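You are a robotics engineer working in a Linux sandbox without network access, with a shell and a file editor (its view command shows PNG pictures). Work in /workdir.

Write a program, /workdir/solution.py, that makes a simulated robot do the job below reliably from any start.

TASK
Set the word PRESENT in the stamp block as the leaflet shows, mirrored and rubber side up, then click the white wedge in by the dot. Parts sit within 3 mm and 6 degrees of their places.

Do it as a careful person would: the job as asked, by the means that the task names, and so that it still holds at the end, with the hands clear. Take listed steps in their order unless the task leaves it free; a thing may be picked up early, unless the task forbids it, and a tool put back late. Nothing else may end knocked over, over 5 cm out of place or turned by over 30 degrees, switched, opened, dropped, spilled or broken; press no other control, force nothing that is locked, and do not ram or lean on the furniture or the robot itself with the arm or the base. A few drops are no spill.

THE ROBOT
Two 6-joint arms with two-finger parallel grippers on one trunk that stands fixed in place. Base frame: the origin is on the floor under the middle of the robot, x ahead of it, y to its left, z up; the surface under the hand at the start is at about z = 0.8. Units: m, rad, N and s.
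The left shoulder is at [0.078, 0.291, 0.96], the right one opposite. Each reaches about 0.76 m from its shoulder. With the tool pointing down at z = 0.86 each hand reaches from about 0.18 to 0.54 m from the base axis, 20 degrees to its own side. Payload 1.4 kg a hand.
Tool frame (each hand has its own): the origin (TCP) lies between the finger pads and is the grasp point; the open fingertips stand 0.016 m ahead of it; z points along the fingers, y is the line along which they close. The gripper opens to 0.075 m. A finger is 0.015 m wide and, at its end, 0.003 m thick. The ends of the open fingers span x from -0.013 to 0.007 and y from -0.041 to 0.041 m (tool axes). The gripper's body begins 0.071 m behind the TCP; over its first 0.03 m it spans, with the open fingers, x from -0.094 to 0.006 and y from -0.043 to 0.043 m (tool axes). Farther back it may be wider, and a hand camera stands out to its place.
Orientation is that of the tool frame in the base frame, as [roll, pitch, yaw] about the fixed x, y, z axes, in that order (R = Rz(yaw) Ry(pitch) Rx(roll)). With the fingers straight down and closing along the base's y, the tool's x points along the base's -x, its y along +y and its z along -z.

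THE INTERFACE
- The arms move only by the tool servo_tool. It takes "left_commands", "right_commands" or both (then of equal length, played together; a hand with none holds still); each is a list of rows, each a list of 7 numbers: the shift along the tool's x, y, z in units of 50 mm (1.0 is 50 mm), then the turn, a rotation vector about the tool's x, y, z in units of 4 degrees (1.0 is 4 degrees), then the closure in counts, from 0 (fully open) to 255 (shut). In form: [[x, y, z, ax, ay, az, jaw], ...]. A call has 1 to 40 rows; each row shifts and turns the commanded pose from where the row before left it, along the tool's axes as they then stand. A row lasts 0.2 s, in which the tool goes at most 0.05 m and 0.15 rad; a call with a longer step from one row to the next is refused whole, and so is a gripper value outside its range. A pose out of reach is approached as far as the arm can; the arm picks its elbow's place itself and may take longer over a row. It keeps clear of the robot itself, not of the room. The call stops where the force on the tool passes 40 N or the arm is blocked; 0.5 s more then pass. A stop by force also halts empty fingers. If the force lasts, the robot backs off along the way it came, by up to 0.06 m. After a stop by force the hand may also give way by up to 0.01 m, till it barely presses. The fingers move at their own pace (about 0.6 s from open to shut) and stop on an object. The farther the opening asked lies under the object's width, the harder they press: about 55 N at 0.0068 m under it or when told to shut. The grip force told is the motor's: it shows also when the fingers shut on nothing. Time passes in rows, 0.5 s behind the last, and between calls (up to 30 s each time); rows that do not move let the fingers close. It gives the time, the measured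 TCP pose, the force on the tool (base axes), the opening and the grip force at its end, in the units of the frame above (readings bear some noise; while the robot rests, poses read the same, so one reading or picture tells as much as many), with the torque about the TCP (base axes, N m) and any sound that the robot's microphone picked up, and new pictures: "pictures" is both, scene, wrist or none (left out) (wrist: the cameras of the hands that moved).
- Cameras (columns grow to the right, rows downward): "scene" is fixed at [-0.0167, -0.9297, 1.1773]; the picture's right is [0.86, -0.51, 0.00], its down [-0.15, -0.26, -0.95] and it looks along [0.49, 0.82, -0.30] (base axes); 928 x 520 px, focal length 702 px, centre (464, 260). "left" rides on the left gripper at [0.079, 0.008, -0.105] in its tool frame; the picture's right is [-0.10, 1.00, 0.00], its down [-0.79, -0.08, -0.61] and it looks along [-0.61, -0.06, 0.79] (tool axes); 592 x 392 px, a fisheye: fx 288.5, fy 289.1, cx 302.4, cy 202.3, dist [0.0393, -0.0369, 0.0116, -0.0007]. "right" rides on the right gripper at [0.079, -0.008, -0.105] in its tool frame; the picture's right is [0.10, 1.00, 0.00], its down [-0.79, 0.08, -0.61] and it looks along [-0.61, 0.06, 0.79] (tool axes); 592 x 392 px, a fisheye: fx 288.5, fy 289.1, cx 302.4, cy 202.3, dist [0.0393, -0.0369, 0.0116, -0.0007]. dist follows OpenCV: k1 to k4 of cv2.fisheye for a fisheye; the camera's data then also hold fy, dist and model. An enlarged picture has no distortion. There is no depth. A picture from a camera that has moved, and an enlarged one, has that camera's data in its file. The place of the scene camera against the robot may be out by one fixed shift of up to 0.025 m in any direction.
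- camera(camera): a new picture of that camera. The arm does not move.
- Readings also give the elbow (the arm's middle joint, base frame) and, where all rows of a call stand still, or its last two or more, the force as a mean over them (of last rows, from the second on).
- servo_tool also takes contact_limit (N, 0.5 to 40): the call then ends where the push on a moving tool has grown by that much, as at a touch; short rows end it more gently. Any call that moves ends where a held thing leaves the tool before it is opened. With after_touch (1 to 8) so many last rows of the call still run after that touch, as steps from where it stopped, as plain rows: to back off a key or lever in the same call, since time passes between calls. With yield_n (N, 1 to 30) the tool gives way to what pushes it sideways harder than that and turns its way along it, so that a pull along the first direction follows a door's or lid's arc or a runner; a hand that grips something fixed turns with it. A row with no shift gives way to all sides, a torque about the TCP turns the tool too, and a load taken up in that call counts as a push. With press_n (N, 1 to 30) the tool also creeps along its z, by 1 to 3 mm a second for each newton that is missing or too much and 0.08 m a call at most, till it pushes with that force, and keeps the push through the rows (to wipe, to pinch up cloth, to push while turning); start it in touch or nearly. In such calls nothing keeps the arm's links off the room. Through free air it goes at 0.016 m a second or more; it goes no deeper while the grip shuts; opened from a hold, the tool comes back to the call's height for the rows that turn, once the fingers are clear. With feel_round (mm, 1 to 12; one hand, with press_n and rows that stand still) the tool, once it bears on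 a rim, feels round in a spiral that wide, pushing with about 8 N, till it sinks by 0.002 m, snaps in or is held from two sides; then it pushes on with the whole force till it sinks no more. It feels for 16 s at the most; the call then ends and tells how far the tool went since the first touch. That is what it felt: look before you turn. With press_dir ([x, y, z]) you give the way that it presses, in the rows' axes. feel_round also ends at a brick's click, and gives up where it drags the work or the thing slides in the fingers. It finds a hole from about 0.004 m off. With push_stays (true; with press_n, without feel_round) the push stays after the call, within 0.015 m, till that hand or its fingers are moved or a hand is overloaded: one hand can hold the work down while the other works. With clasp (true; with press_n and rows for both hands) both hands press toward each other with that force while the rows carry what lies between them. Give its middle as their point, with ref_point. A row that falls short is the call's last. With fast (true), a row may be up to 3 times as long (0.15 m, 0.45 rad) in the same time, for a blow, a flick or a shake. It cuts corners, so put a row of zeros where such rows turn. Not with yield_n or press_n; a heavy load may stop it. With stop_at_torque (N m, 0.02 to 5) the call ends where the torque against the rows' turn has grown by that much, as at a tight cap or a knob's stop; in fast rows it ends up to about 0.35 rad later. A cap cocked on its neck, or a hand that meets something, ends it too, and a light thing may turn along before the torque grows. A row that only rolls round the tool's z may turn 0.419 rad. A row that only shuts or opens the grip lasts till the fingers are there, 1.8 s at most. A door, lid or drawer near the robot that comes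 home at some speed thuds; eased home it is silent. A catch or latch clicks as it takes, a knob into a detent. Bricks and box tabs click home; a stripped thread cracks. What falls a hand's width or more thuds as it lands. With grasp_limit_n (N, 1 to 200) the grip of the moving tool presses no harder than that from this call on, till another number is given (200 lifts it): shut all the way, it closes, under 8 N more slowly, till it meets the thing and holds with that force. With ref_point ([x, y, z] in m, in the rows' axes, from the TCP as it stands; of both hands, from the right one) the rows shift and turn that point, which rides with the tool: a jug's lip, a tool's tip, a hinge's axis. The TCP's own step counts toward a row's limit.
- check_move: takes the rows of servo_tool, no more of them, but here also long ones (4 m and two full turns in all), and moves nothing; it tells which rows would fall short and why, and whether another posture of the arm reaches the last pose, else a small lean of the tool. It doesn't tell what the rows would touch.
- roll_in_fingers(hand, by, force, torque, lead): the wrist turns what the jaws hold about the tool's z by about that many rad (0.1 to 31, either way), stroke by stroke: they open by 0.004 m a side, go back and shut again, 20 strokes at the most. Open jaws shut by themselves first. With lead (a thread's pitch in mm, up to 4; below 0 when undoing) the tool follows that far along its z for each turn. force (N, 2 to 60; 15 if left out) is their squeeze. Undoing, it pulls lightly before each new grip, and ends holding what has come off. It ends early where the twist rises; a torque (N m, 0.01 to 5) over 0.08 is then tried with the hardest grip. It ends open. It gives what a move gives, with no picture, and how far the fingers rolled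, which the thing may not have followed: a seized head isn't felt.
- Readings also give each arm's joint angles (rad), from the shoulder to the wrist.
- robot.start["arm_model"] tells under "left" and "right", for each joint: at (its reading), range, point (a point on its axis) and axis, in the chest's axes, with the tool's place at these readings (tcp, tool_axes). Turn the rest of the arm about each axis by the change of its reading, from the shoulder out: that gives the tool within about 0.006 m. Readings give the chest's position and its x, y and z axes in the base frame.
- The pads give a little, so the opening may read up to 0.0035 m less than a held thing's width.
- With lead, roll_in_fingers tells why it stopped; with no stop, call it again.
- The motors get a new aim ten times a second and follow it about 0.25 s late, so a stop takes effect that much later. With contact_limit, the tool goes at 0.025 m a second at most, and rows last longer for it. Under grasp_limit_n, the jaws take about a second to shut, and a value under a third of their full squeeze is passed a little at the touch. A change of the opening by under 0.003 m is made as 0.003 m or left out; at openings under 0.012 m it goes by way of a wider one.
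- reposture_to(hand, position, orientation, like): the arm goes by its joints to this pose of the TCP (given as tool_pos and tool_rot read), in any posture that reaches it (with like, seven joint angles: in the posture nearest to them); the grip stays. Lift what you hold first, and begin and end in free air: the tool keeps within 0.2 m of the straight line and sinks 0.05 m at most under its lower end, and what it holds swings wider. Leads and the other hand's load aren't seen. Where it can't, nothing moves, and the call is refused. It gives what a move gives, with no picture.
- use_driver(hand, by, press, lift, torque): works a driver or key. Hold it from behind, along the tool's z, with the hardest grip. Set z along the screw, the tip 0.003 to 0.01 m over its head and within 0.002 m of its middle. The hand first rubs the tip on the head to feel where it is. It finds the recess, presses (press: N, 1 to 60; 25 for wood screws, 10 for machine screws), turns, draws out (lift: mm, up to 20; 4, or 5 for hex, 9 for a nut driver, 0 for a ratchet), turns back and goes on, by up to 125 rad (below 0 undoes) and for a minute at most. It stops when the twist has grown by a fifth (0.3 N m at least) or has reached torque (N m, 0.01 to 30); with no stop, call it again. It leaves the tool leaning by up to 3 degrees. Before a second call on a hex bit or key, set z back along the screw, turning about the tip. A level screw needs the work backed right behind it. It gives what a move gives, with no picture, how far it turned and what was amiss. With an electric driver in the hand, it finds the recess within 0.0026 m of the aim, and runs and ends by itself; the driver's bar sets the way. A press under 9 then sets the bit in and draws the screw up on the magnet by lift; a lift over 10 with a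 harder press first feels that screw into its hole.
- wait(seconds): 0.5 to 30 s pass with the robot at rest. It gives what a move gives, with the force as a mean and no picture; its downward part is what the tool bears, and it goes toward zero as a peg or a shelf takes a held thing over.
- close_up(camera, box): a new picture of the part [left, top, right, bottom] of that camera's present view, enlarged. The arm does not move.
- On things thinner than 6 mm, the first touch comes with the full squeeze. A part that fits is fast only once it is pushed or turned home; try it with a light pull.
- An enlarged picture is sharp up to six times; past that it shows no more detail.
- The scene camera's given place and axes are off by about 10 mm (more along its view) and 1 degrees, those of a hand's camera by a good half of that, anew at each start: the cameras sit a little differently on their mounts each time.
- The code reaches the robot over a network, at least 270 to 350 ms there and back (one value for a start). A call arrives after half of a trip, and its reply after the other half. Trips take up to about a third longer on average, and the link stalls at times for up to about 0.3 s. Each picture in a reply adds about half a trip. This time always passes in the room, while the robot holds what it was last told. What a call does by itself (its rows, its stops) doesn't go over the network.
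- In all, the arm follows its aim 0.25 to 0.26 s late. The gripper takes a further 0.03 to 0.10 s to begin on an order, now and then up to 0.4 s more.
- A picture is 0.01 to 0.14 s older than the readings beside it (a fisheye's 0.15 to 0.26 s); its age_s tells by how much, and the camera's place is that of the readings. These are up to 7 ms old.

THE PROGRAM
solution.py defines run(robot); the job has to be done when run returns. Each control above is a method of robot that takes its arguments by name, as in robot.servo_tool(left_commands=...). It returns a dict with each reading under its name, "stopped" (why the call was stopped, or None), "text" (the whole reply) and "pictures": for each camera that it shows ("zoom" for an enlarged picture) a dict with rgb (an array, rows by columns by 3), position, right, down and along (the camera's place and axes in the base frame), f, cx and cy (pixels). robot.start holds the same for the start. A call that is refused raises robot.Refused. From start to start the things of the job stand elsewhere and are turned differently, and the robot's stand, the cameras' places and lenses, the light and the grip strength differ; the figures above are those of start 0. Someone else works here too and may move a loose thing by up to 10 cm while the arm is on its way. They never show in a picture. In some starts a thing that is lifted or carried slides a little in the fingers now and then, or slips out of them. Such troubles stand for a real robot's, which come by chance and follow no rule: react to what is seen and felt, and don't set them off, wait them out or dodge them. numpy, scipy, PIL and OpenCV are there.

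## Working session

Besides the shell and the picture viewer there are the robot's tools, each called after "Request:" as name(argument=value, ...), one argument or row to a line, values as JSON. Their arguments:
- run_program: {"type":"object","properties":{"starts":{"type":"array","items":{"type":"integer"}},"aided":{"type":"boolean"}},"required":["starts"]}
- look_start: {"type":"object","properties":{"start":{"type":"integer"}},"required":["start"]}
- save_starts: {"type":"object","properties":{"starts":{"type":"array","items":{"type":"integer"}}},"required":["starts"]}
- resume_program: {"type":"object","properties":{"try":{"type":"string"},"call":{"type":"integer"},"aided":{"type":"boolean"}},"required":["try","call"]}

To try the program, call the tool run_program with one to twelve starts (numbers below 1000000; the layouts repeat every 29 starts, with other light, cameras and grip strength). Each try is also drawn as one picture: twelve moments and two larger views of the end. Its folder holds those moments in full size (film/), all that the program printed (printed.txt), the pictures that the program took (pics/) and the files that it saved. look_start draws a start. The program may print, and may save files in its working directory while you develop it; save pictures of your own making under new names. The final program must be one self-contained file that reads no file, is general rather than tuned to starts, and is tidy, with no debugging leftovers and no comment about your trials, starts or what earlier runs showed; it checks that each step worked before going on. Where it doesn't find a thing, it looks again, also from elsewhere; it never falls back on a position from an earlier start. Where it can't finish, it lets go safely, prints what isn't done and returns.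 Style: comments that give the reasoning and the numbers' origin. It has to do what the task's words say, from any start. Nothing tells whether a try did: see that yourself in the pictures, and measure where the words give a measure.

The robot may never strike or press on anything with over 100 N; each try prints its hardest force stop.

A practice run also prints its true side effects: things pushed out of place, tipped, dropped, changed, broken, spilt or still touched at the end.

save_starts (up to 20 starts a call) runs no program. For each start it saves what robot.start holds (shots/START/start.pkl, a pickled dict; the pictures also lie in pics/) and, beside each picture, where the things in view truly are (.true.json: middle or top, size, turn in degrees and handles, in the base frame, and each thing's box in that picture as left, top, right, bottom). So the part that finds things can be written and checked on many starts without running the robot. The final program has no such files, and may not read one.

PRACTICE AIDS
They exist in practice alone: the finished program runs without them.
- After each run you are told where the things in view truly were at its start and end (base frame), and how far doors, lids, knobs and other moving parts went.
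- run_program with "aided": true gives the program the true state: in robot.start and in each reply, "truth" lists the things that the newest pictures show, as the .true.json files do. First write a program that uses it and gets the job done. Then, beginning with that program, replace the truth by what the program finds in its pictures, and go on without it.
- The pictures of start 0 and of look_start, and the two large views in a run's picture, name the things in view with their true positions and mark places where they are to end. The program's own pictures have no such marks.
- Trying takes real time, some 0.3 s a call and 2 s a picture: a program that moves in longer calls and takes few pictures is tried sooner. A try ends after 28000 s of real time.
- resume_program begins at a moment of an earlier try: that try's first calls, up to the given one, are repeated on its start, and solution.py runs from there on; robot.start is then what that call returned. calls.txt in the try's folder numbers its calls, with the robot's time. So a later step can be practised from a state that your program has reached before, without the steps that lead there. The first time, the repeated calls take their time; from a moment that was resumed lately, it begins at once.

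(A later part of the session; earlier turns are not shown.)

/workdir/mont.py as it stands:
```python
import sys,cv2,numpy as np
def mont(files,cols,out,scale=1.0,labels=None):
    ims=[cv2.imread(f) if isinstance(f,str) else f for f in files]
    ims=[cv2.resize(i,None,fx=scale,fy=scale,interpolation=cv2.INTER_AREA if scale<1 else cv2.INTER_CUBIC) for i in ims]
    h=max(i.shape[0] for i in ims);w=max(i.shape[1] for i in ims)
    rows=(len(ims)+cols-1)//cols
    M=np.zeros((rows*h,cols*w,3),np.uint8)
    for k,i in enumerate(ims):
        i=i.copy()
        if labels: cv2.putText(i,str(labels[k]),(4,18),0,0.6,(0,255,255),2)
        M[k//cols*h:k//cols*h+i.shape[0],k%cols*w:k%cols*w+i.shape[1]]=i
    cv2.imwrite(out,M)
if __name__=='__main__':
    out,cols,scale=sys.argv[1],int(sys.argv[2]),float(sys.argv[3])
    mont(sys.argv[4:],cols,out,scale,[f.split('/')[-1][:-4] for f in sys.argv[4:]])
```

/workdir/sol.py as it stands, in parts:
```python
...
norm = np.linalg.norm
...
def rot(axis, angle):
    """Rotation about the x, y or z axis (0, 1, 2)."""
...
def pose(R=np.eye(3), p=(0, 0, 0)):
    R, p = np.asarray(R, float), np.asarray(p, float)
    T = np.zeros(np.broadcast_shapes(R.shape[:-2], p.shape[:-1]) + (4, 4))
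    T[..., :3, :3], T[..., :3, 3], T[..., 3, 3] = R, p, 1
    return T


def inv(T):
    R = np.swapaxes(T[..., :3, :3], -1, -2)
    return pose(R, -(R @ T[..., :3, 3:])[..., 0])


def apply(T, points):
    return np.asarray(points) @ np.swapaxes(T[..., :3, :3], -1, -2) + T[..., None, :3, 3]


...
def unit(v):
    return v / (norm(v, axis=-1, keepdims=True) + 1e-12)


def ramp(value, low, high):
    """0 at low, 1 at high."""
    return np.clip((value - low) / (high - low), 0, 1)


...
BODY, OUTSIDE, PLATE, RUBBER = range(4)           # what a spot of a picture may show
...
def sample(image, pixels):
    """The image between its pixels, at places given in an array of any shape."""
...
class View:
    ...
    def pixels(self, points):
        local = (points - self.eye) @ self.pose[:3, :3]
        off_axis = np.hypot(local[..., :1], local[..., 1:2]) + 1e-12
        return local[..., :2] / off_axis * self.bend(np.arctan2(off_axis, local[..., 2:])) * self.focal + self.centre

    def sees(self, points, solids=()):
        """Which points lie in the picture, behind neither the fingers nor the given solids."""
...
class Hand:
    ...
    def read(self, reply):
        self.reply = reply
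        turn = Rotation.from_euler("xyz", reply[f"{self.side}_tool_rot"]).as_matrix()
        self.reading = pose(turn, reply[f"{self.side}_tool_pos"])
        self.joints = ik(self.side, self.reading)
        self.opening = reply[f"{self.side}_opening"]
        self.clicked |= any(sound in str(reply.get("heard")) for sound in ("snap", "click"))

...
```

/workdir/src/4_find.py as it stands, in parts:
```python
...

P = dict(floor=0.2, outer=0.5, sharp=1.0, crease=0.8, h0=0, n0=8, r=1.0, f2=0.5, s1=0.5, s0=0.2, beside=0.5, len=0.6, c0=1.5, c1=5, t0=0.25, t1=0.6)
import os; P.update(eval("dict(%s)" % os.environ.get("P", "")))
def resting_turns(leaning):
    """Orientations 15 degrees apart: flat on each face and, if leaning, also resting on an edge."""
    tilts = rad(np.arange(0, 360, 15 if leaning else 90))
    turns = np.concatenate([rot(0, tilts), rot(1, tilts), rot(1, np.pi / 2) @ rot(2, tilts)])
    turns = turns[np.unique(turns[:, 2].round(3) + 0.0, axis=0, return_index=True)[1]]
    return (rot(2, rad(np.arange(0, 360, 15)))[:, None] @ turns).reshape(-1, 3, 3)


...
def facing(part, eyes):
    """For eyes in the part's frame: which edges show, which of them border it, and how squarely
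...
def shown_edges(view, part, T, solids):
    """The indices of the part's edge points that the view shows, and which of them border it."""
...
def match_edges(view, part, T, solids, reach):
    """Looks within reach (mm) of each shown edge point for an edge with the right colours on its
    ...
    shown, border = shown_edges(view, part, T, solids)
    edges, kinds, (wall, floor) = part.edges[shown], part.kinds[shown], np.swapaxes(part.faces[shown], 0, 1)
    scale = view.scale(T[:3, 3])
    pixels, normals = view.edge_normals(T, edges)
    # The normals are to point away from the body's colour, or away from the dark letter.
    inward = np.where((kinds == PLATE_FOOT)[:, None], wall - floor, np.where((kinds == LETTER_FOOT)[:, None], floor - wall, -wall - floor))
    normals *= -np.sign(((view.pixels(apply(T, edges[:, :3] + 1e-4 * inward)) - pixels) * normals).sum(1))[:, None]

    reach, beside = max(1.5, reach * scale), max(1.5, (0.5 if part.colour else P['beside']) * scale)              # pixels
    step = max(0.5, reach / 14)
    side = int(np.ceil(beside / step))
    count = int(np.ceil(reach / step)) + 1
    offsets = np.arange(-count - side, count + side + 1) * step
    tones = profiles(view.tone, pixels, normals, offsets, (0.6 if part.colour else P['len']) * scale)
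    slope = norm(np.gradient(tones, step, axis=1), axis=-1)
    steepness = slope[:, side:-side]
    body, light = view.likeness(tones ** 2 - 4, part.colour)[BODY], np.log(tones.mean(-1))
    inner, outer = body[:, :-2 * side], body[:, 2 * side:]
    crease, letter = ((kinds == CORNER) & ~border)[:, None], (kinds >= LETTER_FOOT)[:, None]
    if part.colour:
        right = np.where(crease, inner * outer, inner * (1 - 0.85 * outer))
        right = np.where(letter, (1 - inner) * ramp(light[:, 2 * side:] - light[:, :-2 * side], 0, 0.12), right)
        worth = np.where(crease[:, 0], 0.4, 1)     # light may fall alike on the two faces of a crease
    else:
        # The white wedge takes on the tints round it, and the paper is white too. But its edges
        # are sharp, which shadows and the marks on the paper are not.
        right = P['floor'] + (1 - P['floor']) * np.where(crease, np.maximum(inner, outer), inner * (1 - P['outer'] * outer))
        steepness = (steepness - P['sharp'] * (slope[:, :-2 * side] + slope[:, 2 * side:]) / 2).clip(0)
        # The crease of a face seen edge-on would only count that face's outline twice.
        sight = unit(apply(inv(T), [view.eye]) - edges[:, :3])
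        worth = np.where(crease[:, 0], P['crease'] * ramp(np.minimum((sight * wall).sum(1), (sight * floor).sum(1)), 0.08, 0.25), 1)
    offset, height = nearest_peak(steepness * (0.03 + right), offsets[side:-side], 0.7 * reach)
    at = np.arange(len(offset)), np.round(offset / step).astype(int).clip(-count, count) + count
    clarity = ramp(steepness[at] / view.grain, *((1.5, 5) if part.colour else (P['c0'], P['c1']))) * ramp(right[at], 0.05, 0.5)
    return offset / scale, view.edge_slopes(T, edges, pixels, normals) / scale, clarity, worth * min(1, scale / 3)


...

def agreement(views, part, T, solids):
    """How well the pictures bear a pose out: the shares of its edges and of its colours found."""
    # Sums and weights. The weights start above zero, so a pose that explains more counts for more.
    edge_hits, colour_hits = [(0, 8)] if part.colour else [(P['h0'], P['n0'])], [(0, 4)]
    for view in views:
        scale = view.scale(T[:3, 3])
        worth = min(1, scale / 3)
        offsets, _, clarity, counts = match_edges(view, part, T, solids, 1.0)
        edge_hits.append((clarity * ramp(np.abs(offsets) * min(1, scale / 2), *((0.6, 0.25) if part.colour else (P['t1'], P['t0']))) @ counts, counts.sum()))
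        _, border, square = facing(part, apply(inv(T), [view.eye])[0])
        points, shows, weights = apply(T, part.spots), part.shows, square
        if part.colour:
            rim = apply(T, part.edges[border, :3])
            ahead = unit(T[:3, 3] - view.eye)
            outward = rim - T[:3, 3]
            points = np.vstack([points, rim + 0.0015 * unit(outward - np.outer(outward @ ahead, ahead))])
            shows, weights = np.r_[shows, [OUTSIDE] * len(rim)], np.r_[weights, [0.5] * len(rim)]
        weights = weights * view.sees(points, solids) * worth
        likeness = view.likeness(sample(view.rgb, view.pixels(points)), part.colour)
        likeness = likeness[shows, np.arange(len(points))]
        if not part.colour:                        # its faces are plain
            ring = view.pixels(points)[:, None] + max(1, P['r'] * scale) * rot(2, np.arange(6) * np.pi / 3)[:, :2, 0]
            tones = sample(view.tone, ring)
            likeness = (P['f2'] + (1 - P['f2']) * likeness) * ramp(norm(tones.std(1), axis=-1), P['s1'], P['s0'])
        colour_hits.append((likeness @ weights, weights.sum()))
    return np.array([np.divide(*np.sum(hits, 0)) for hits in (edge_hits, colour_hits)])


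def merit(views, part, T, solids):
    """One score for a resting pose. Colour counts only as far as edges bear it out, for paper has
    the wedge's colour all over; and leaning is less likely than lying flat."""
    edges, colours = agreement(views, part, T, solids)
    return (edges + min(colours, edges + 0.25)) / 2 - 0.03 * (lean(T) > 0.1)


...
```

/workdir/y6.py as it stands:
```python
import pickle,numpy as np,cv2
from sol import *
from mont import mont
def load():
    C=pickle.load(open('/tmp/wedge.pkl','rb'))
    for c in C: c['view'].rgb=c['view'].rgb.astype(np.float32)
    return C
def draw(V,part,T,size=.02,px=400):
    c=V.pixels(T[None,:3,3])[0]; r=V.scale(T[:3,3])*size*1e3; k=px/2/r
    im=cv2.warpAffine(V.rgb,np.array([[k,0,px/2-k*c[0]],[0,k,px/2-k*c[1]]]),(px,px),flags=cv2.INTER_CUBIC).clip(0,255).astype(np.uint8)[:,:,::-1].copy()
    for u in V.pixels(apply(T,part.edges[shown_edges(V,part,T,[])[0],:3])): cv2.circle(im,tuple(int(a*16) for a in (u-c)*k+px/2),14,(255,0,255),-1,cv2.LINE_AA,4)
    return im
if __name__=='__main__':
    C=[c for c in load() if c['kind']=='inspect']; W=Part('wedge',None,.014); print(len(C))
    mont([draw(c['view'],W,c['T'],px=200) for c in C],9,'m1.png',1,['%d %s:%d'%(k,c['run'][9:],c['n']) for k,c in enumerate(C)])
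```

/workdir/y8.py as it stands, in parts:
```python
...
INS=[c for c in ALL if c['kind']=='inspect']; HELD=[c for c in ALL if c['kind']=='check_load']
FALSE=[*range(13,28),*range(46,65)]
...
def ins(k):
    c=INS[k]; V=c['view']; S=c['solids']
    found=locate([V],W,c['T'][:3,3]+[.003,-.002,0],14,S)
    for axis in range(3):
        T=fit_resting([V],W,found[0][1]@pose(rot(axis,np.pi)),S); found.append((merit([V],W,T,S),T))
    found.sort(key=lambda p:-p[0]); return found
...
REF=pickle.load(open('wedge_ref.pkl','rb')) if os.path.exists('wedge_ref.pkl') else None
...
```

```bash
cd /workdir && sed -n 300,600p src/9_job.py
```

```text
        if score > 0.45:
            hand.load = (part, now)
        return score > 0.45

    def pick(self, part):
        """Takes the part with the first grasp of the best plan for it, and gives that plan."""
        plan = Plan(self.hands, part, self.entry_of(part), [self.room(part, hand) for hand in self.hands], part.tried)
        hand = plan.hand
        part.tried.append((hand, plan.tool()[:3, :3]))
        self.use(hand)
        hand.jaw = plan.width + SPARE_OPENING
        hand.travel(hand.solve(pose(p=plan.approach) @ plan.tool()), self.room())
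        self.check_place(part)
        hand.straight(pose(p=0.75 * plan.approach) @ plan.tool())
        hand.straight(plan.tool())
        self.check_place(part)
        hand.settle(plan.tool(), 0.002)
        hand.set_jaw(0.0)
        log("grip", part.name, "%.1f of %.1f" % (hand.opening * 1e3, plan.width * 1e3), hand.reply[hand.side + "_grip_force"])
        # The pads centre the part, and turn its faces parallel to them unless they hold it by its
        # edges. They give by up to 3.5 mm.
        held = inv(hand.tool) @ part.pose
        held[1, 3] = 0
        side = 2 * part.half[np.abs(held[1, :3]).argmax()]
        if not (side if plan.square else 2 * part.half.min()) - 0.0045 < hand.opening < plan.width + 0.002:
            raise Setback(f"the grip on the {part.name} missed")
        if plan.square or hand.opening < side + 0.001:
            held = flattened(held, np.array([0, 1, 0]))
        hand.load, part.pose = (part, held), None
        hand.rise(0.03, self.room())
        self.check_load()
        part.tried.clear()
        return plan

    def release(self):
        """Notes that the held part now lies below the hand."""
        (part, held), self.hand.load = self.hand.load, None
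        part.pose, part.detail = part.settled(flattened(self.hand.tool @ held)), 0
        return part

    def let_go(self):
        """Opens the fingers a little and draws them up."""
        hand = self.hand
        room = self.room(self.release() if hand.load else None)
        hand.set_jaw(hand.opening + 0.012)
        hand.rise(0.035, room)

    def carry(self, T):
        hand = self.hand
        hand.travel(hand.solve(T @ inv(hand.load[1])), self.room())

    def put_down(self, T):
        hand = self.hand
        self.carry(pose(p=0.022 * UP) @ T)
        tool = T @ inv(hand.load[1])               # a slip in the fingers must not turn the hand
        self.check_load()
        part, held = hand.load
        tool = part.settled(tool @ held) @ inv(held)
        hand.straight(tool, free=False)
        hand.settle(tool, (0.005, 0.005, 0.002), free=False)
        self.let_go()

    def recover(self):
        """Frees the hand: what it still holds goes down where there is room."""
        hand = self.hand
        for attempt in range(6):
            try:
                if hand.load and hand.is_empty():
                    self.release().lost = True
                if not hand.load:
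                    return self.let_go()
                hand.rise(0.025, self.room())
                self.check_load()
                (part, held), room = hand.load, self.room()
                tips = Rotation.from_rotvec(np.outer(rad([0, 90, -90]), hand.tool[:3, 1])).as_matrix()
                faces = np.array([flattened(pose(R) @ hand.tool @ held)[:3, :3] for R in tips])
                R = (rot(2, rad(np.arange(0, 360, 15)))[:, None] @ faces).reshape(-1, 1, 3, 3)
                poses = part.settled(pose(R, free_places(room)).reshape(-1, 4, 4))
                costs = hand.strain(poses @ inv(held), room, hand.opening + 0.01) + poses[:, 2, 2] * -0.5
                return self.put_down(poses[np.argsort(costs)[3 * attempt]])
            except Setback as setback:
                log("RECOVER", setback)
        raise Setback("the hand could not be freed")

    # ----- The slot

    def place_of(self, part):
        """The y of a part's middle in the finished row."""
        widths = [2 * other.half[0] for other in self.word[:self.word.index(part)]]
        return SLOT_Y - sum(widths) - part.half[0]

    def entry_of(self, part):
        """The y at which a part goes in: a little short of the row, or midway in what is left."""
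        end = min([SLOT_Y] + [other.pose[1, 3] - other.half[0] for other in self.stamps if other.seated])
        return end - part.half[0] - min(INSERT_GAP, (end + SLOT_Y) / 2 - part.half[0])

    def stands_in_row(self, part):
        """Whether the part stands in the slot the right way round, near enough for the next to
        push it home. The wedge need not be down yet."""
        x, y, z = part.pose[:3, 3]
        upright = min(difference(part, part.pose, pose(goal[:3, :3], part.pose[:3, 3])) for goal in slot_poses(part, 0))
        return upright < 0.003 and abs(x) < 0.003 and abs(y - self.place_of(part)) < 0.005 and z < part.half[2] - 0.003

    def seat(self, part):
        """Notes that the part is in the row, and has pushed the earlier ones along."""
        part.seated, part.lost = True, False
        short = np.clip(self.place_of(part) - part.pose[1, 3] - 0.002, 0, None)
        for other in self.stamps[:self.word.index(part) + 1]:
            y = max(self.place_of(other) - short, -1 if other is part else other.pose[1, 3])
            other.pose = pose(rot(2, -np.pi / 2), (0, y, SLOT_Z + other.half[2]))

    def insert(self, goal):
        """Lowers the held part into the slot at goal, and slides a stamp up to the row."""
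        hand, part = self.hand, self.hand.load[0]
        aside = np.zeros(3)

        def foot():
            return apply(hand.tool @ hand.load[1], [-part.half[2] * UP])[0]

        def move_foot(y, z, free):
            hand.straight(pose(goal[:3, :3], aside + (0, y, z + part.half[2])) @ inv(hand.load[1]), 0.006, free)

        def check():
            clear = self.check_load()
            q = hand.solve(goal @ inv(hand.load[1]))
            if not clear or joint_room(q) < 0 or hand.clearances(q, self.room(), hand.opening).min() < -0.003:
                raise Setback(f"the {part.name} has slid too far in the fingers")

        entry = goal[1, 3]
        self.carry(pose(p=(INSERT_DEPTH + 0.024) * UP) @ goal)
        check()
        move_foot(entry, 0.019, True)              # lined up while still above the row's letters
        move_foot(entry, 0.005, bool(part.colour))
        # The slot's play and the foot's chamfer take in about 1.2 mm of error, and the arm scatters
        # by nearly as much. So it tries lightly, and lifts off again if the part stops on the rim.
        for attempt in range(10):
            if attempt % 3 == 0:
                check()
            move_foot(entry, -INSERT_DEPTH, False)
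            if foot()[2] < -0.0025:
                check()
            log("down", ((foot() - (0, entry, 0)) * 1e3).round(1), (aside * 1e3).round(1), np.degrees(untwist(hand.tool @ hand.load[1] @ inv(goal))[3:]).round(1), hand.reply[hand.side + "_force"])
            if foot()[2] < -0.0025:
                break
            aside[:2] = (aside - 0.35 * (foot() - (0, entry, 0)))[:2].clip(-0.0025, 0.0025)
            move_foot(entry, max(foot()[2], 0) + 0.005, bool(part.colour))
        else:
            raise Setback(f"the {part.name} does not go into the slot")
        aside[1] = 0
        for push in (0.004, 0.007, 0.01) * bool(part.colour):
            move_foot(self.place_of(part) + push, -INSERT_DEPTH, False)
            lag = self.place_of(part) + push - foot()[1]
            log("slid", push, "lag %.1f" % (lag * 1e3), hand.reply[hand.side + "_force"])
            if lag > 0.003:                        # more than in free air: it has met the row
                break
        y = min(foot()[1], self.place_of(part))
        self.let_go()
        part.pose, part.detail = pose(goal[:3, :3], (0, y, SLOT_Z + part.half[2])), np.inf
        for either in self.hands:
            either.doubt_base()

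    def check_seat(self, part, view):
        """Whether a close-up from that view shows the part standing in the row as it was put."""
        zoom, solids = self.hand.enlarge(view, part.pose[:3, 3], 0.07), self.solids(part)
        starts = [pose(p=(0, shift, 0)) @ part.pose for shift in (0, -0.003, 0.003, -0.006, 0.006)]
        prior = firmness((0.001, 0.01, 0.0005 if part.colour else 0.003, 0.01, 0.01, 0.03))
        poses = [fit_part([zoom], part, start, lambda _: start, prior, solids) for start in starts]
        score, T = max(((merit([zoom], part, T, solids), T) for T in poses), key=lambda pair: pair[0])
        rival = max((other for other, A in locate([zoom], part, T[:3, 3], 10, solids) if difference(part, A, T) > 0.006), default=0)
        log("seat", part.name, "%.2f rival %.2f" % (score, rival), describe(T, part), show(zoom, part, T))
        part.pose = T
        return score > max(SURE, rival) and self.stands_in_row(part)

    # ----- The steps. Each tells whether it is through, and is repeated until it is.

    def advance(self, part):
        """Brings the part one grasp nearer to its place in the row."""
        self.inspect(part)
        if not self.stands_in_row(part):
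            plan = self.pick(part)
            cost, direct, T = plan.destination(self.hand.load[1], self.room())
            log("destination", "%.2f" % cost, direct, describe(T), "tilt %.0f" % tilt_of((T @ inv(self.hand.load[1]))[:3, :3]))
            if not np.isfinite(cost):
                raise Setback(f"the {part.name} sits badly in the fingers")
            if not direct:
                self.put_down(T)
                return False
            self.insert(T)
            if not self.check_seat(part, self.look()):
                return False
        self.seat(part)
        return True

    def take_out(self, part):
        """Lays a stamp from the row back on the board."""
        part.seated = False
        self.inspect(part)
        if part.pose[2, 3] > CLEAT_Z + 0.012:
            self.pick(part)
            self.recover()
        return part.pose[2, 3] < CLEAT_Z + 0.012

    def set_stamps(self):
        """Sets the stamps in the leaflet's order and looks the row over. If one is amiss by then,
        those after it come out again."""
        for stamp in self.stamps:
            if not stamp.seated:
                self.persist(self.advance, stamp)
        self.go_and_see(np.zeros(3), 0.19)
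        view = self.look()
        for stamp in [stamp for stamp in self.stamps if not self.check_seat(stamp, view)]:
            stamp.seated = False
            self.inspect(stamp)
            if not self.stands_in_row(stamp):
                for later in self.stamps[:self.stamps.index(stamp):-1]:
                    self.persist(self.take_out, later)
                return False
            stamp.seated = True
        return True

    def set_wedge(self):
        """Sets the wedge in, and presses on it with the shut fingertips until it clicks."""
        wedge = self.wedge
        wedge.seated = False
        self.persist(self.advance, wedge)
        R = attitude(*grid(np.arange(-180, 180, 15), (0, -5, 5), [0]).T[:2])
        top = np.array([0, self.place_of(wedge) - 0.0015, SLOT_Z + 2 * wedge.half[2]])
        tools = pose(R, top - R @ [0, 0, 0.016])
        costs = np.array([hand.strain(tools, self.room(wedge, hand), 0.0) + 0.7 * (hand is not self.hand) + np.abs(tilt_of(R)) / 20
                          for hand in self.hands])
        which, best = np.unravel_index(costs.argmin(), costs.shape)
        hand, tool = self.hands[which], tools[best]
        log("press", costs.min(), hand.side, describe(tool))
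        self.use(hand)
        hand.jaw = 0.0
        hand.travel(hand.solve(pose(p=0.025 * UP) @ tool), self.room())
        self.look()
        hand.straight(pose(p=0.008 * UP) @ tool)
        self.look()
        hand.settle(pose(p=0.008 * UP) @ tool, (0.002, 0.0015, 0.004))
        for force in (14, 22, 30):                 # push fits take 6 to 30 N
            hand.send([hand.command] * 12, press_n=force)
            log("pressed", force, apply(hand.tool, [[0, 0, 0.016]])[0] * 1e3, hand.reply[hand.side + "_force"], hand.reply.get("heard"))
            if hand.clicked:
                break
        hand.rest()
        hand.rise(0.04, self.room())
        hand.set_jaw(0.04)
        return self.check_seat(wedge, self.look()) and any(hand.clicked for hand in self.hands)

    def persist(self, step, *arguments, tries=14):
        trouble = "it did not come out right"
        for _ in range(tries):
            try:
                if step(*arguments):
                    return
            except Setback as setback:
                log("SETBACK", setback)
                trouble = setback
                self.recover()
        raise Setback(trouble)


def run(robot):
    job = Job(robot)
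    try:
        job.survey()
        job.persist(job.look_round, tries=3)
        job.persist(job.set_stamps, tries=3)
        job.persist(job.set_wedge, tries=3)
        print("PRESENT is set, and the wedge has clicked in.")
    except Setback as setback:
        missing = [stamp.name for stamp in job.stamps if not stamp.seated]
        print(f"Not done: {setback}. Not in place: {', '.join(missing + ['wedge'])}.")
    try:
        if job.leaflet is not None:
            job.hand.travel(job.hand.home, job.room())
    except Setback as setback:
        print(f"The hand stays where it is: {setback}.")
```

```bash
cd /workdir && cat y5.py y8.py y11.py y2.py state.py cases.py; ls -la /tmp/wedge.pkl wedge_ref.pkl; cat build.py devlog.py; cat lg.sh
```

```text
import cases,pickle,sys,glob
out=[]
for d in sorted(glob.glob('runs/011_*'))+['runs/010_start5']:
    seen=[]
    for c in cases.cases(d[5:]):
        if c['name']!='wedge': continue
        if c['kind']=='inspect' and any(abs(c['pose']-p).max()<.03 for p in seen): continue
        if c['kind']=='inspect': seen.append(c['pose'])
        c['view'].rgb=c['view'].rgb.astype('uint8'); c.pop('part'); out.append(c)
    print(d,len(out))
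pickle.dump(out,open('/tmp/wedge.pkl','wb'))
import y6,sol,numpy as np,sys,pickle,os
from multiprocessing import Pool
from sol import *
from mont import mont
np.set_printoptions(precision=2,suppress=True,linewidth=200)
ALL=y6.load(); W=Part('wedge',None,.014)
INS=[c for c in ALL if c['kind']=='inspect']; HELD=[c for c in ALL if c['kind']=='check_load']
FALSE=[*range(13,28),*range(46,65)]
def tilt(T): return np.degrees(np.arccos(T[2,2].clip(-1,1)))
def ins(k):
    c=INS[k]; V=c['view']; S=c['solids']
    found=locate([V],W,c['T'][:3,3]+[.003,-.002,0],14,S)
    for axis in range(3):
        T=fit_resting([V],W,found[0][1]@pose(rot(axis,np.pi)),S); found.append((merit([V],W,T,S),T))
    found.sort(key=lambda p:-p[0]); return found
def held(a):
    k,slip=a; c=HELD[k]; V=c['view']
    if REFH[k] is None: return None
    h=twist(np.array(slip)*[1e-3,1e-3,1e-3,1,np.pi/180,1])@REFH[k]
    s,h2=locate_held(V,W,c['tool'],h,c['solids']); return s,h2
REF=pickle.load(open('wedge_ref.pkl','rb')) if os.path.exists('wedge_ref.pkl') else None
REFH=pickle.load(open('wedge_refh.pkl','rb')) if os.path.exists('wedge_refh.pkl') else None
if __name__=='__main__':
  with Pool(2) as P:
    if 'i' in sys.argv:
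        R=P.map(ins,range(len(INS))); pickle.dump(R,open('/tmp/ins.pkl','wb'))
        print('false',np.sort([R[k][0][0] for k in FALSE]))
        good=[]; bad=[]
        for k,f in enumerate(R):
            if k in FALSE: continue
            s,T=f[0]; rival=max((o for o,A in f if difference(W,A,T)>.005),default=0); t=INS[k]['truth']
            ok=difference(W,T,REF[k])<.004 if REF else (t and norm(T[:3,3]-t['c'])<.004 and abs(tilt(T)-t['tilt'])<8)
            (good if ok else bad).append((k,s,s-rival))
        print('true',np.sort([g[1] for g in good])); print('margins',np.sort([g[2] for g in good])); print('bad',['%d %.2f %.2f'%b for b in bad])
        print('low',['%d %.2f %.2f'%b for b in sorted(good,key=lambda g:g[1])[:6]])
    if 'h' in sys.argv:
        ks=range(0,len(HELD),2)
        for slip in ((0,0,0,0,0,0),(.7,0,-.7,0,2,0),(2,0,-2,0,-12,0),(-3,0,-2,0,10,0)):
            R=P.map(held,[(k,slip) for k in ks]); E=[(k,r[0],difference(W,r[1],REFH[k])*1e3) for k,r in zip(ks,R) if r]
            print(slip,'score min %.2f med %.2f'%(min(e[1] for e in E),np.median([e[1] for e in E])),'err med %.1f'%np.median([e[2] for e in E]),len(E),['%d %.2f %.0f'%e for e in E if e[2]>2][:14],sum(e[2]>2 for e in E))
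from y8 import *
import random
R=pickle.load(open('/tmp/ins.pkl','rb'))
for k in(4,93): REF[k]=fit_resting([INS[k]['view']],W,INS[k]['T'],INS[k]['solids'])
pickle.dump(REF,open('wedge_ref.pkl','wb'))
POOL={}
for k,f in enumerate(R):
    c=[T for s,T in f]+[INS[k]['T']]
    if k in FALSE: POOL[k]=([],c[:3]+c[-1:])
    else: POOL[k]=([REF[k]]+[T for T in c if difference(W,T,REF[k])<.0025][:1],[T for T in c if difference(W,T,REF[k])>.005][:4])
def ev(p):
    sol.P.update(p); tr=[];fa=[];mg=[]
    for k,(g,b) in POOL.items():
        V=INS[k]['view']; S=[]
        if k in(34,35,36): S=INS[k]['solids']
        sb=max(merit([V],W,T,S) for T in b)
        if g: sg=max(merit([V],W,T,S) for T in g); tr.append(sg); mg.append(sg-sb)
        else: fa.append(sb)
    tr,fa,mg=map(np.sort,(tr,fa,mg)); sc=np.median(tr)
    return (np.tanh(mg/sc/.12).mean()+1.5*(tr[:8].mean()-fa[-5:].mean())/sc), tr[:3],np.median(tr),fa[-3:],mg[:12],np.median(mg)
if __name__=='__main__':
  best=dict(sol.P); b=ev(best); print(b)
  opts=dict(n0=[8,25,50],c1=[2,3,5],c0=[.3,.8,1.5],len=[.6,1.2,2],beside=[.5,.8,1.1],sharp=[.7,1,1.3],crease=[.5,.8,1.2],floor=[0,.1,.3,.6],outer=[0,.5,.8],s0=[.05,.1,.2],s1=[.25,.5,.9],f2=[0,.5,1],t0=[.15,.25,.35],t1=[.45,.6,.8],r=[.6,1,1.5])
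  with Pool(2) as PL:
   for rnd in range(2):
    for key,vals in opts.items():
        cs=[dict(best,**{key:v}) for v in vals if v!=best[key]]
        for c,r in zip(cs,PL.map(ev,cs)):
            if r[0]>b[0]+.004: best,b=c,r; print(key,c[key],'%.3f'%r[0],flush=True)
  print(best); print(b)
import state,sys,time,sol
from sol import *
from devlog import describe
CASES=[('011_start0',406),('011_start3',408),('011_start7',391),('011_start21',357),('011_start12',388),('011_start18',370)]
if __name__=='__main__':
  for run,n in CASES:
    J=state.get(run,n); p=J.wedge; print(run,'pos',(p.pose[:3,3]*1e3).round(),'x',p.pose[:3,0].round(2),'y',p.pose[:3,1].round(2),'z',p.pose[:3,2].round(2),'block',inv(J.hand.base)[:2,3].round(3))
    rooms=[J.room(p,h) for h in J.hands]; g=Grasps(p,[])
    for h,room in zip(J.hands,rooms):
        c=grasp_costs(h,p,g,p.pose[None],room)[0]
        print('  ',h.side,[(int(g.lines[k]),int(tilt_of(p.pose[:3,:3]@g.turns[k])),round(float(c[k]),1)) for k in np.flatnonzero(np.isfinite(c))][::2])
    print('  free',(free_places(rooms[0])[:,:2]*1e3).round().tolist())
    try: P=Plan(J.hands,p,J.entry_of(p),rooms,[])
    except Setback as e: print('  ',e)
"""state.get(run,n,old) -> Job (of the present sol.py) in the state that the recorded try had after call n"""
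import rec,devlog,importlib,pickle,os,sol,numpy as np
def get(run,n,old=None):
    old=old or 'sol_'+run[:3]
    f='/tmp/state_%s_%d.pkl'%(run,n)
    if not os.path.exists(f):
        O=importlib.import_module(old); r=rec.Replay('/workdir/runs/'+run,n); devlog.QUIET[0]=True; JS=[]; oj=O.Job
        O.Job=lambda r:(JS.append(oj(r)),JS[-1])[1]
        import contextlib,io
        with contextlib.redirect_stdout(io.StringIO()):
            try: O.run(r) if int(run[:3])>10 else O.Job(r).do()
            except r.End as e: pass
            except O.Setback: pass
        devlog.QUIET[0]=False; J=JS[0]; O.Job=oj
        hs=[{k:v for k,v in vars(h).items() if k not in('robot','load')} for h in J.hands]
        d=dict(hands=hs,load=[h.load and (J.parts.index(h.load[0]),h.load[1]) for h in J.hands],cur=J.hands.index(J.hand),leaflet=J.leaflet,
               parts=[{k:getattr(p,k) for k in('pose','lost','detail','seated')} for p in J.parts],start=r.start,true=dict(rec.TRUE))
        pickle.dump(d,open(f,'wb'))
    d=pickle.load(open(f,'rb')); rec.TRUE.update(d['true'])
    class R: start=d['start']
    J=sol.Job(R)
    for p,v in zip(J.parts,d['parts']): vars(p).update(v)
    for h,v,l in zip(J.hands,d['hands'],d['load']): vars(h).update(v); h.load=l and (J.parts[l[0]],l[1])
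    J.hand=J.hands[d['cur']]; J.leaflet=d['leaflet']
    return J
import pickle,rec,numpy as np,os,data
import sol
from sol import *
PARTS={c:Part(n,c,w) for n,c,w in WORD+SPARES}
def cases(run,kinds=None):
    d='/workdir/runs/'+run; L=rec.load(d); f=open(d+('/dbg2' if os.path.exists(d+'/dbg2') else '/dbg')+'/cases.pkl','rb'); B=data.block(int(run.split('start')[1]))
    while True:
        try: c=pickle.load(f)
        except EOFError: return
        for k in range(c['n'],max(0,c['n']-3),-1):
            bl=[t for t in L[k][2].get('truth',[]) if t['name']=='stamp block']
            if bl: B=np.array(bl[0]['centre'])+[0,0,.012]; break
        if kinds and c['kind'] not in kinds: continue
        r=rec.decode(L[c['n']][2]); V=View(list(r['pictures'].values())[0],c['pose'],c['fingers']); V.board_colour=c['board']
        tt=[t for t in r.get('truth',[]) if t['name'].startswith(c['colour']+' letter' if c['colour'] else 'locking')]
        tt=[dict(t,c=np.array(t['centre'])-B) for t in tt]; c['truth']=min(tt,key=lambda t:norm(t['c']-c['T'][:3,3]),default=None)
        c['view']=V; c['part']=PARTS[c['colour']]; c['run']=run; yield c
-rw-r--r-- 1 agent agent 311827412 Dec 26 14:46 /tmp/wedge.pkl
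-rw-r--r-- 1 agent agent     11989 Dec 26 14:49 wedge_ref.pkl
import glob,sys,re
s='\n\n'.join(open(f).read().rstrip('\n')+'\n' for f in sorted(glob.glob('/workdir/src/*.py')))
open('/workdir/sol.py','w').write(s+'\nfrom devlog import log,describe,show\n')
def strip(s):
    out=[];depth=0
    for l in s.split('\n'):
        if depth or l.lstrip().startswith('log('):
            depth+=l.count('(')-l.count(')'); continue
        out.append(l)
    return '\n'.join(out)
if 'final' in sys.argv: open('/workdir/solution.py','w').write(strip(s))
if 'dev' in sys.argv:
    open('/workdir/solution.py','w').write(s+"\nimport sys\nsys.path.insert(0,'/workdir')\nfrom devlog import log,describe,show\nimport rec,devlog\ndevlog.S=globals()\nrun=rec.wrap(run)\n")
import numpy as np,cv2,os,rec
np.set_printoptions(precision=3,suppress=True,linewidth=200)
S=None; N=[0]; QUIET=[False]; DIR=['dbg']
def sol():
    if S: return S
    import sol; return vars(sol)
def log(*a):
    if not QUIET[0]: print('[%d %.0f]'%(rec.NOW[0],rec.NOW[1]),*a)
def describe(T,part=None):
    yaw,tilt=np.degrees(np.arctan2(T[1,0],T[0,0])),np.degrees(np.arccos(T[2,2].clip(-1,1)))
    s='(%.1f %.1f %.1f) yaw %.0f tilt %.0f'%(*(T[:3,3]*1e3),yaw,tilt)
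    if part is not None and rec.TRUE.get('B') is not None:
        B,by=rec.TRUE['B']; a=np.radians(-90-by); R=np.array([[np.cos(a),-np.sin(a),0],[np.sin(a),np.cos(a),0],[0,0,1]])
        tt=[(R@(np.array(t['centre'])-B),t) for t in rec.TRUE['all'] if t['name'].startswith(part.colour+' letter' if part.colour else 'locking')]
        if tt:
            c,t=min(tt,key=lambda p:np.linalg.norm(p[0]-T[:3,3])); s+=' ERR %s dyaw %.0f ttilt %d'%(((T[:3,3]-c)*1e3).round(1),(yaw-t['yaw']-np.degrees(a)+180)%360-180,t['tilt'])
    return s
def show(V,part,T,size=.028,px=280):
    if QUIET[0]: return ''
    s=sol(); c=V.pixels(T[None,:3,3])[0]; r=V.scale(T[:3,3])*size*1e3; k=px/2/r
    im=cv2.warpAffine(V.rgb,np.array([[k,0,px/2-k*c[0]],[0,k,px/2-k*c[1]]]),(px,px),flags=cv2.INTER_CUBIC).clip(0,255).astype(np.uint8)[:,:,::-1].copy()
    for u in V.pixels(s['apply'](T,part.edges[s['shown_edges'](V,part,T,[])[0],:3])): cv2.circle(im,tuple(int(a*16) for a in (u-c)*k+px/2),16,(255,0,255),-1,cv2.LINE_AA,4)
    F=s['FIXTURE']; P=F.edges[np.isin(F.names,('slot','rim')),:3]
    for u in V.pixels(P[V.sees(P,F.solids)]): cv2.circle(im,tuple(int(a*16) for a in np.clip((u-c)*k+px/2,-99,999)),14,(0,255,0),-1,cv2.LINE_AA,4)
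    os.makedirs(DIR[0],exist_ok=True)
    import sys,pickle; fr=sys._getframe(1); J=fr.f_locals.get('self')
    with open(DIR[0]+'/cases.pkl','ab') as f: pickle.dump(dict(n=rec.NOW[0],kind=fr.f_code.co_name,name=part.name,colour=part.colour,T=T,pose=V.pose,fingers=V.fingers,board=V.board_colour,tool=J.hand.tool,side=J.hand.side,held=J.hand.load and J.hand.load[1],prior=part.pose,solids=J.solids(part),base=J.hand.base),f)
    cv2.imwrite('%s/%04d.jpg'%(DIR[0],rec.NOW[0]),im); return ''
#!/bin/sh
# lg.sh RUN from to [extra grep -v pattern]
awk -v a=$2 -v b=$3 '{n=substr($1,2)+0} n>=a&&n<=b' runs/$1/log.txt | grep -v -e settle -e "  place" -e "  follow" -e "head pan[^m]*$" -e "${4:-zzzz}" | cut -c1-170
```

```bash
cd /workdir && python3 - <<'E'
import re
s=open('src/4_find.py').read()
s=s.replace('''P = dict(floor=0.2, outer=0.5, sharp=1.0, crease=0.8, h0=0, n0=8, r=1.0, f2=0.5, s1=0.5, s0=0.2, beside=0.5, len=0.6, c0=1.5, c1=5, t0=0.25, t1=0.6)
import os; P.update(eval("dict(%s)" % os.environ.get("P", "")))
''','')
s=s.replace('''    reach, beside = max(1.5, reach * scale), max(1.5, (0.5 if part.colour else P['beside']) * scale)              # pixels
''','''    width = (0.55 if part.colour else 1.1) * scale                 # pixels; the wedge's edges are faint but long
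    reach, beside = max(1.5, reach * scale), max(1.5, width)
''')
s=s.replace("(0.6 if part.colour else P['len']) * scale)","1.1 * width)")
s=s.replace("right = P['floor'] + (1 - P['floor']) * np.where(crease, np.maximum(inner, outer), inner * (1 - P['outer'] * outer))","right = 0.6 + 0.4 * np.where(crease, np.maximum(inner, outer), inner * (1 - 0.5 * outer))")
s=s.replace("(steepness - P['sharp'] * (slope[:, :-2 * side] + slope[:, 2 * side:]) / 2).clip(0)","(steepness - 0.65 * (slope[:, :-2 * side] + slope[:, 2 * side:])).clip(0)")
s=s.replace("P['crease'] * ramp","0.8 * ramp")
s=s.replace("*((1.5, 5) if part.colour else (P['c0'], P['c1'])))","1.5, 5)")
old=s[s.index('def agreement'):s.index('def merit')]
new='''def agreement(views, part, T, solids):
    """How well the pictures bear a pose out: the shares of its edges and of its colours found."""
    # Sums and weights. The weights start above zero, so a pose that explains more counts for more.
    # That matters most for the wedge, any side of which also passes for a few edges of another pose.
    edge_hits, colour_hits = [(0, 8 if part.colour else 50)], [(0, 4)]
    gain, tolerance = (1, (0.6, 0.25)) if part.colour else (WEDGE_GAIN, (0.45, 0.15))       # in mm
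    for view in views:
        scale = view.scale(T[:3, 3])
        offsets, _, clarity, counts = match_edges(view, part, T, solids, 1.0)
        edge_hits.append((gain * clarity * ramp(np.abs(offsets) * min(1, scale / 2), *tolerance) @ counts, counts.sum()))
        _, border, square = facing(part, apply(inv(T), [view.eye])[0])
        points, shows, weights = apply(T, part.spots), part.shows, square
        if part.colour:
            rim = apply(T, part.edges[border, :3])
            ahead = unit(T[:3, 3] - view.eye)
            outward = rim - T[:3, 3]
            points = np.vstack([points, rim + 0.0015 * unit(outward - np.outer(outward @ ahead, ahead))])
            shows, weights = np.r_[shows, [OUTSIDE] * len(rim)], np.r_[weights, [0.5] * len(rim)]
            likeness = view.likeness(sample(view.rgb, view.pixels(points)), part.colour)[shows, np.arange(len(points))]
        else:                                      # whatever tint its faces take on, they are plain
            ring = view.pixels(points)[:, None] + max(1, scale) * rot(2, np.arange(6) * np.pi / 3)[:, :2, 0]
            likeness = ramp(norm(sample(view.tone, ring).std(1), axis=-1), 0.5, 0.2)
        weights = weights * view.sees(points, solids) * min(1, scale / 3)
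        colour_hits.append((likeness @ weights, weights.sum()))
    return np.array([np.divide(*np.sum(hits, 0)) for hits in (edge_hits, colour_hits)])


'''
s=s.replace(old,new)
s=s.replace("def resting_turns","WEDGE_GAIN = 1.45                                  # brings the wedge's scores onto the stamps' scale\n\n\ndef resting_turns",1)
open('src/4_find.py','w').write(s)
E
grep -n "P\[" src/*.py; python3 build.py; time python3 y8.py i
```

```text
false [0.27 0.28 0.3  0.33 0.35 0.35 0.35 0.36 0.36 0.36 0.36 0.37 0.37 0.37 0.37 0.37 0.38 0.38 0.39 0.39 0.4  0.4  0.4  0.4  0.4  0.41 0.42 0.42 0.43 0.43 0.43 0.43 0.45 0.53]
true [0.58 0.6  0.6  0.6  0.6  0.61 0.62 0.63 0.64 0.64 0.64 0.64 0.64 0.65 0.65 0.65 0.65 0.65 0.66 0.66 0.67 0.67 0.68 0.68 0.68 0.69 0.69 0.69 0.69 0.69 0.69 0.69 0.7  0.7  0.7  0.71 0.71 0.71 0.71
 0.72 0.72 0.72 0.72 0.72 0.72 0.73 0.73 0.73 0.73 0.73 0.73 0.73 0.73 0.73 0.74 0.74 0.74 0.75 0.75 0.75 0.75 0.76 0.76 0.76 0.77 0.81 0.82]
margins [0.   0.01 0.01 0.02 0.02 0.03 0.03 0.04 0.04 0.04 0.04 0.05 0.05 0.05 0.05 0.05 0.06 0.06 0.06 0.06 0.07 0.07 0.07 0.07 0.07 0.08 0.08 0.08 0.09 0.09 0.09 0.09 0.1  0.1  0.1  0.11 0.11 0.11 0.12
 0.12 0.12 0.12 0.12 0.12 0.13 0.14 0.14 0.14 0.14 0.15 0.15 0.15 0.15 0.16 0.16 0.16 0.17 0.17 0.17 0.18 0.18 0.19 0.19 0.2  0.22 0.23 0.27]
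bad ['36 0.53 0.02', '37 0.67 0.01', '44 0.66 0.01', '66 0.66 0.05']
low ['41 0.58 0.08', '34 0.60 0.07', '8 0.60 0.05', '45 0.60 0.16', '87 0.60 0.04', '67 0.61 0.00']
real	0m24.081s
user	0m44.385s
sys	0m1.616s
```

```bash
cd /workdir && cat y6.py; cat > z1.py <<'E'
from y8 import *
R=pickle.load(open('/tmp/ins.pkl','rb'))
ks=[k for k in FALSE if R[k][0][0]>.44]+[36,37,44,66,67]
ims=[]
for k in ks:
    c=INS[k]; print(k,c['run'],c['n'],'%.2f'%R[k][0][0],c['truth'] and (c['truth']['c']*1e3,c['truth']['tilt']))
    ims.append((c['view'],R[k][0][1])); ims.append((c['view'],REF[k] if k not in FALSE else c['T']))
import cv2
def draw(V,T,size=.028,px=260):
    c=V.pixels(T[None,:3,3])[0]; r=V.scale(T[:3,3])*size*1e3; k=px/2/r
    im=cv2.warpAffine(V.rgb,np.array([[k,0,px/2-k*c[0]],[0,k,px/2-k*c[1]]]),(px,px),flags=cv2.INTER_CUBIC).clip(0,255).astype(np.uint8)[:,:,::-1].copy()
    for u in V.pixels(apply(T,W.edges[shown_edges(V,W,T,[])[0],:3])): cv2.circle(im,tuple(int(a*16) for a in (u-c)*k+px/2),16,(255,0,255),-1,cv2.LINE_AA,4)
    return im
I=[draw(*a) for a in ims]
while len(I)%6: I.append(I[0]*0)
cv2.imwrite('m1.png',np.vstack([np.hstack(I[i:i+6]) for i in range(0,len(I),6)]))
E
python3 z1.py
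```

```text
import pickle,numpy as np,cv2
from sol import *
from mont import mont
def load():
    C=pickle.load(open('/tmp/wedge.pkl','rb'))
    for c in C: c['view'].rgb=c['view'].rgb.astype(np.float32)
    return C
def draw(V,part,T,size=.02,px=400):
    c=V.pixels(T[None,:3,3])[0]; r=V.scale(T[:3,3])*size*1e3; k=px/2/r
    im=cv2.warpAffine(V.rgb,np.array([[k,0,px/2-k*c[0]],[0,k,px/2-k*c[1]]]),(px,px),flags=cv2.INTER_CUBIC).clip(0,255).astype(np.uint8)[:,:,::-1].copy()
    for u in V.pixels(apply(T,part.edges[shown_edges(V,part,T,[])[0],:3])): cv2.circle(im,tuple(int(a*16) for a in (u-c)*k+px/2),14,(255,0,255),-1,cv2.LINE_AA,4)
    return im
if __name__=='__main__':
    C=[c for c in load() if c['kind']=='inspect']; W=Part('wedge',None,.014); print(len(C))
    mont([draw(c['view'],W,c['T'],px=200) for c in C],9,'m1.png',1,['%d %s:%d'%(k,c['run'][9:],c['n']) for k,c in enumerate(C)])
22 011_start12 646 0.45 (array([  63., -115.,  -17.]), 90)
62 011_start18 615 0.53 (array([  70., -100.,  -17.]), 90)
36 011_start14 445 0.53 (array([  0., -61.,   0.]), 0)
37 011_start18 367 0.67 (array([  70., -100.,  -17.]), 90)
44 011_start18 441 0.66 (array([  70., -100.,  -17.]), 90)
66 011_start2 397 0.66 (array([  85., -146.,  -21.]), 104)
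67 011_start2 418 0.61 (array([-107.,  -79.,  -17.]), 90)
```

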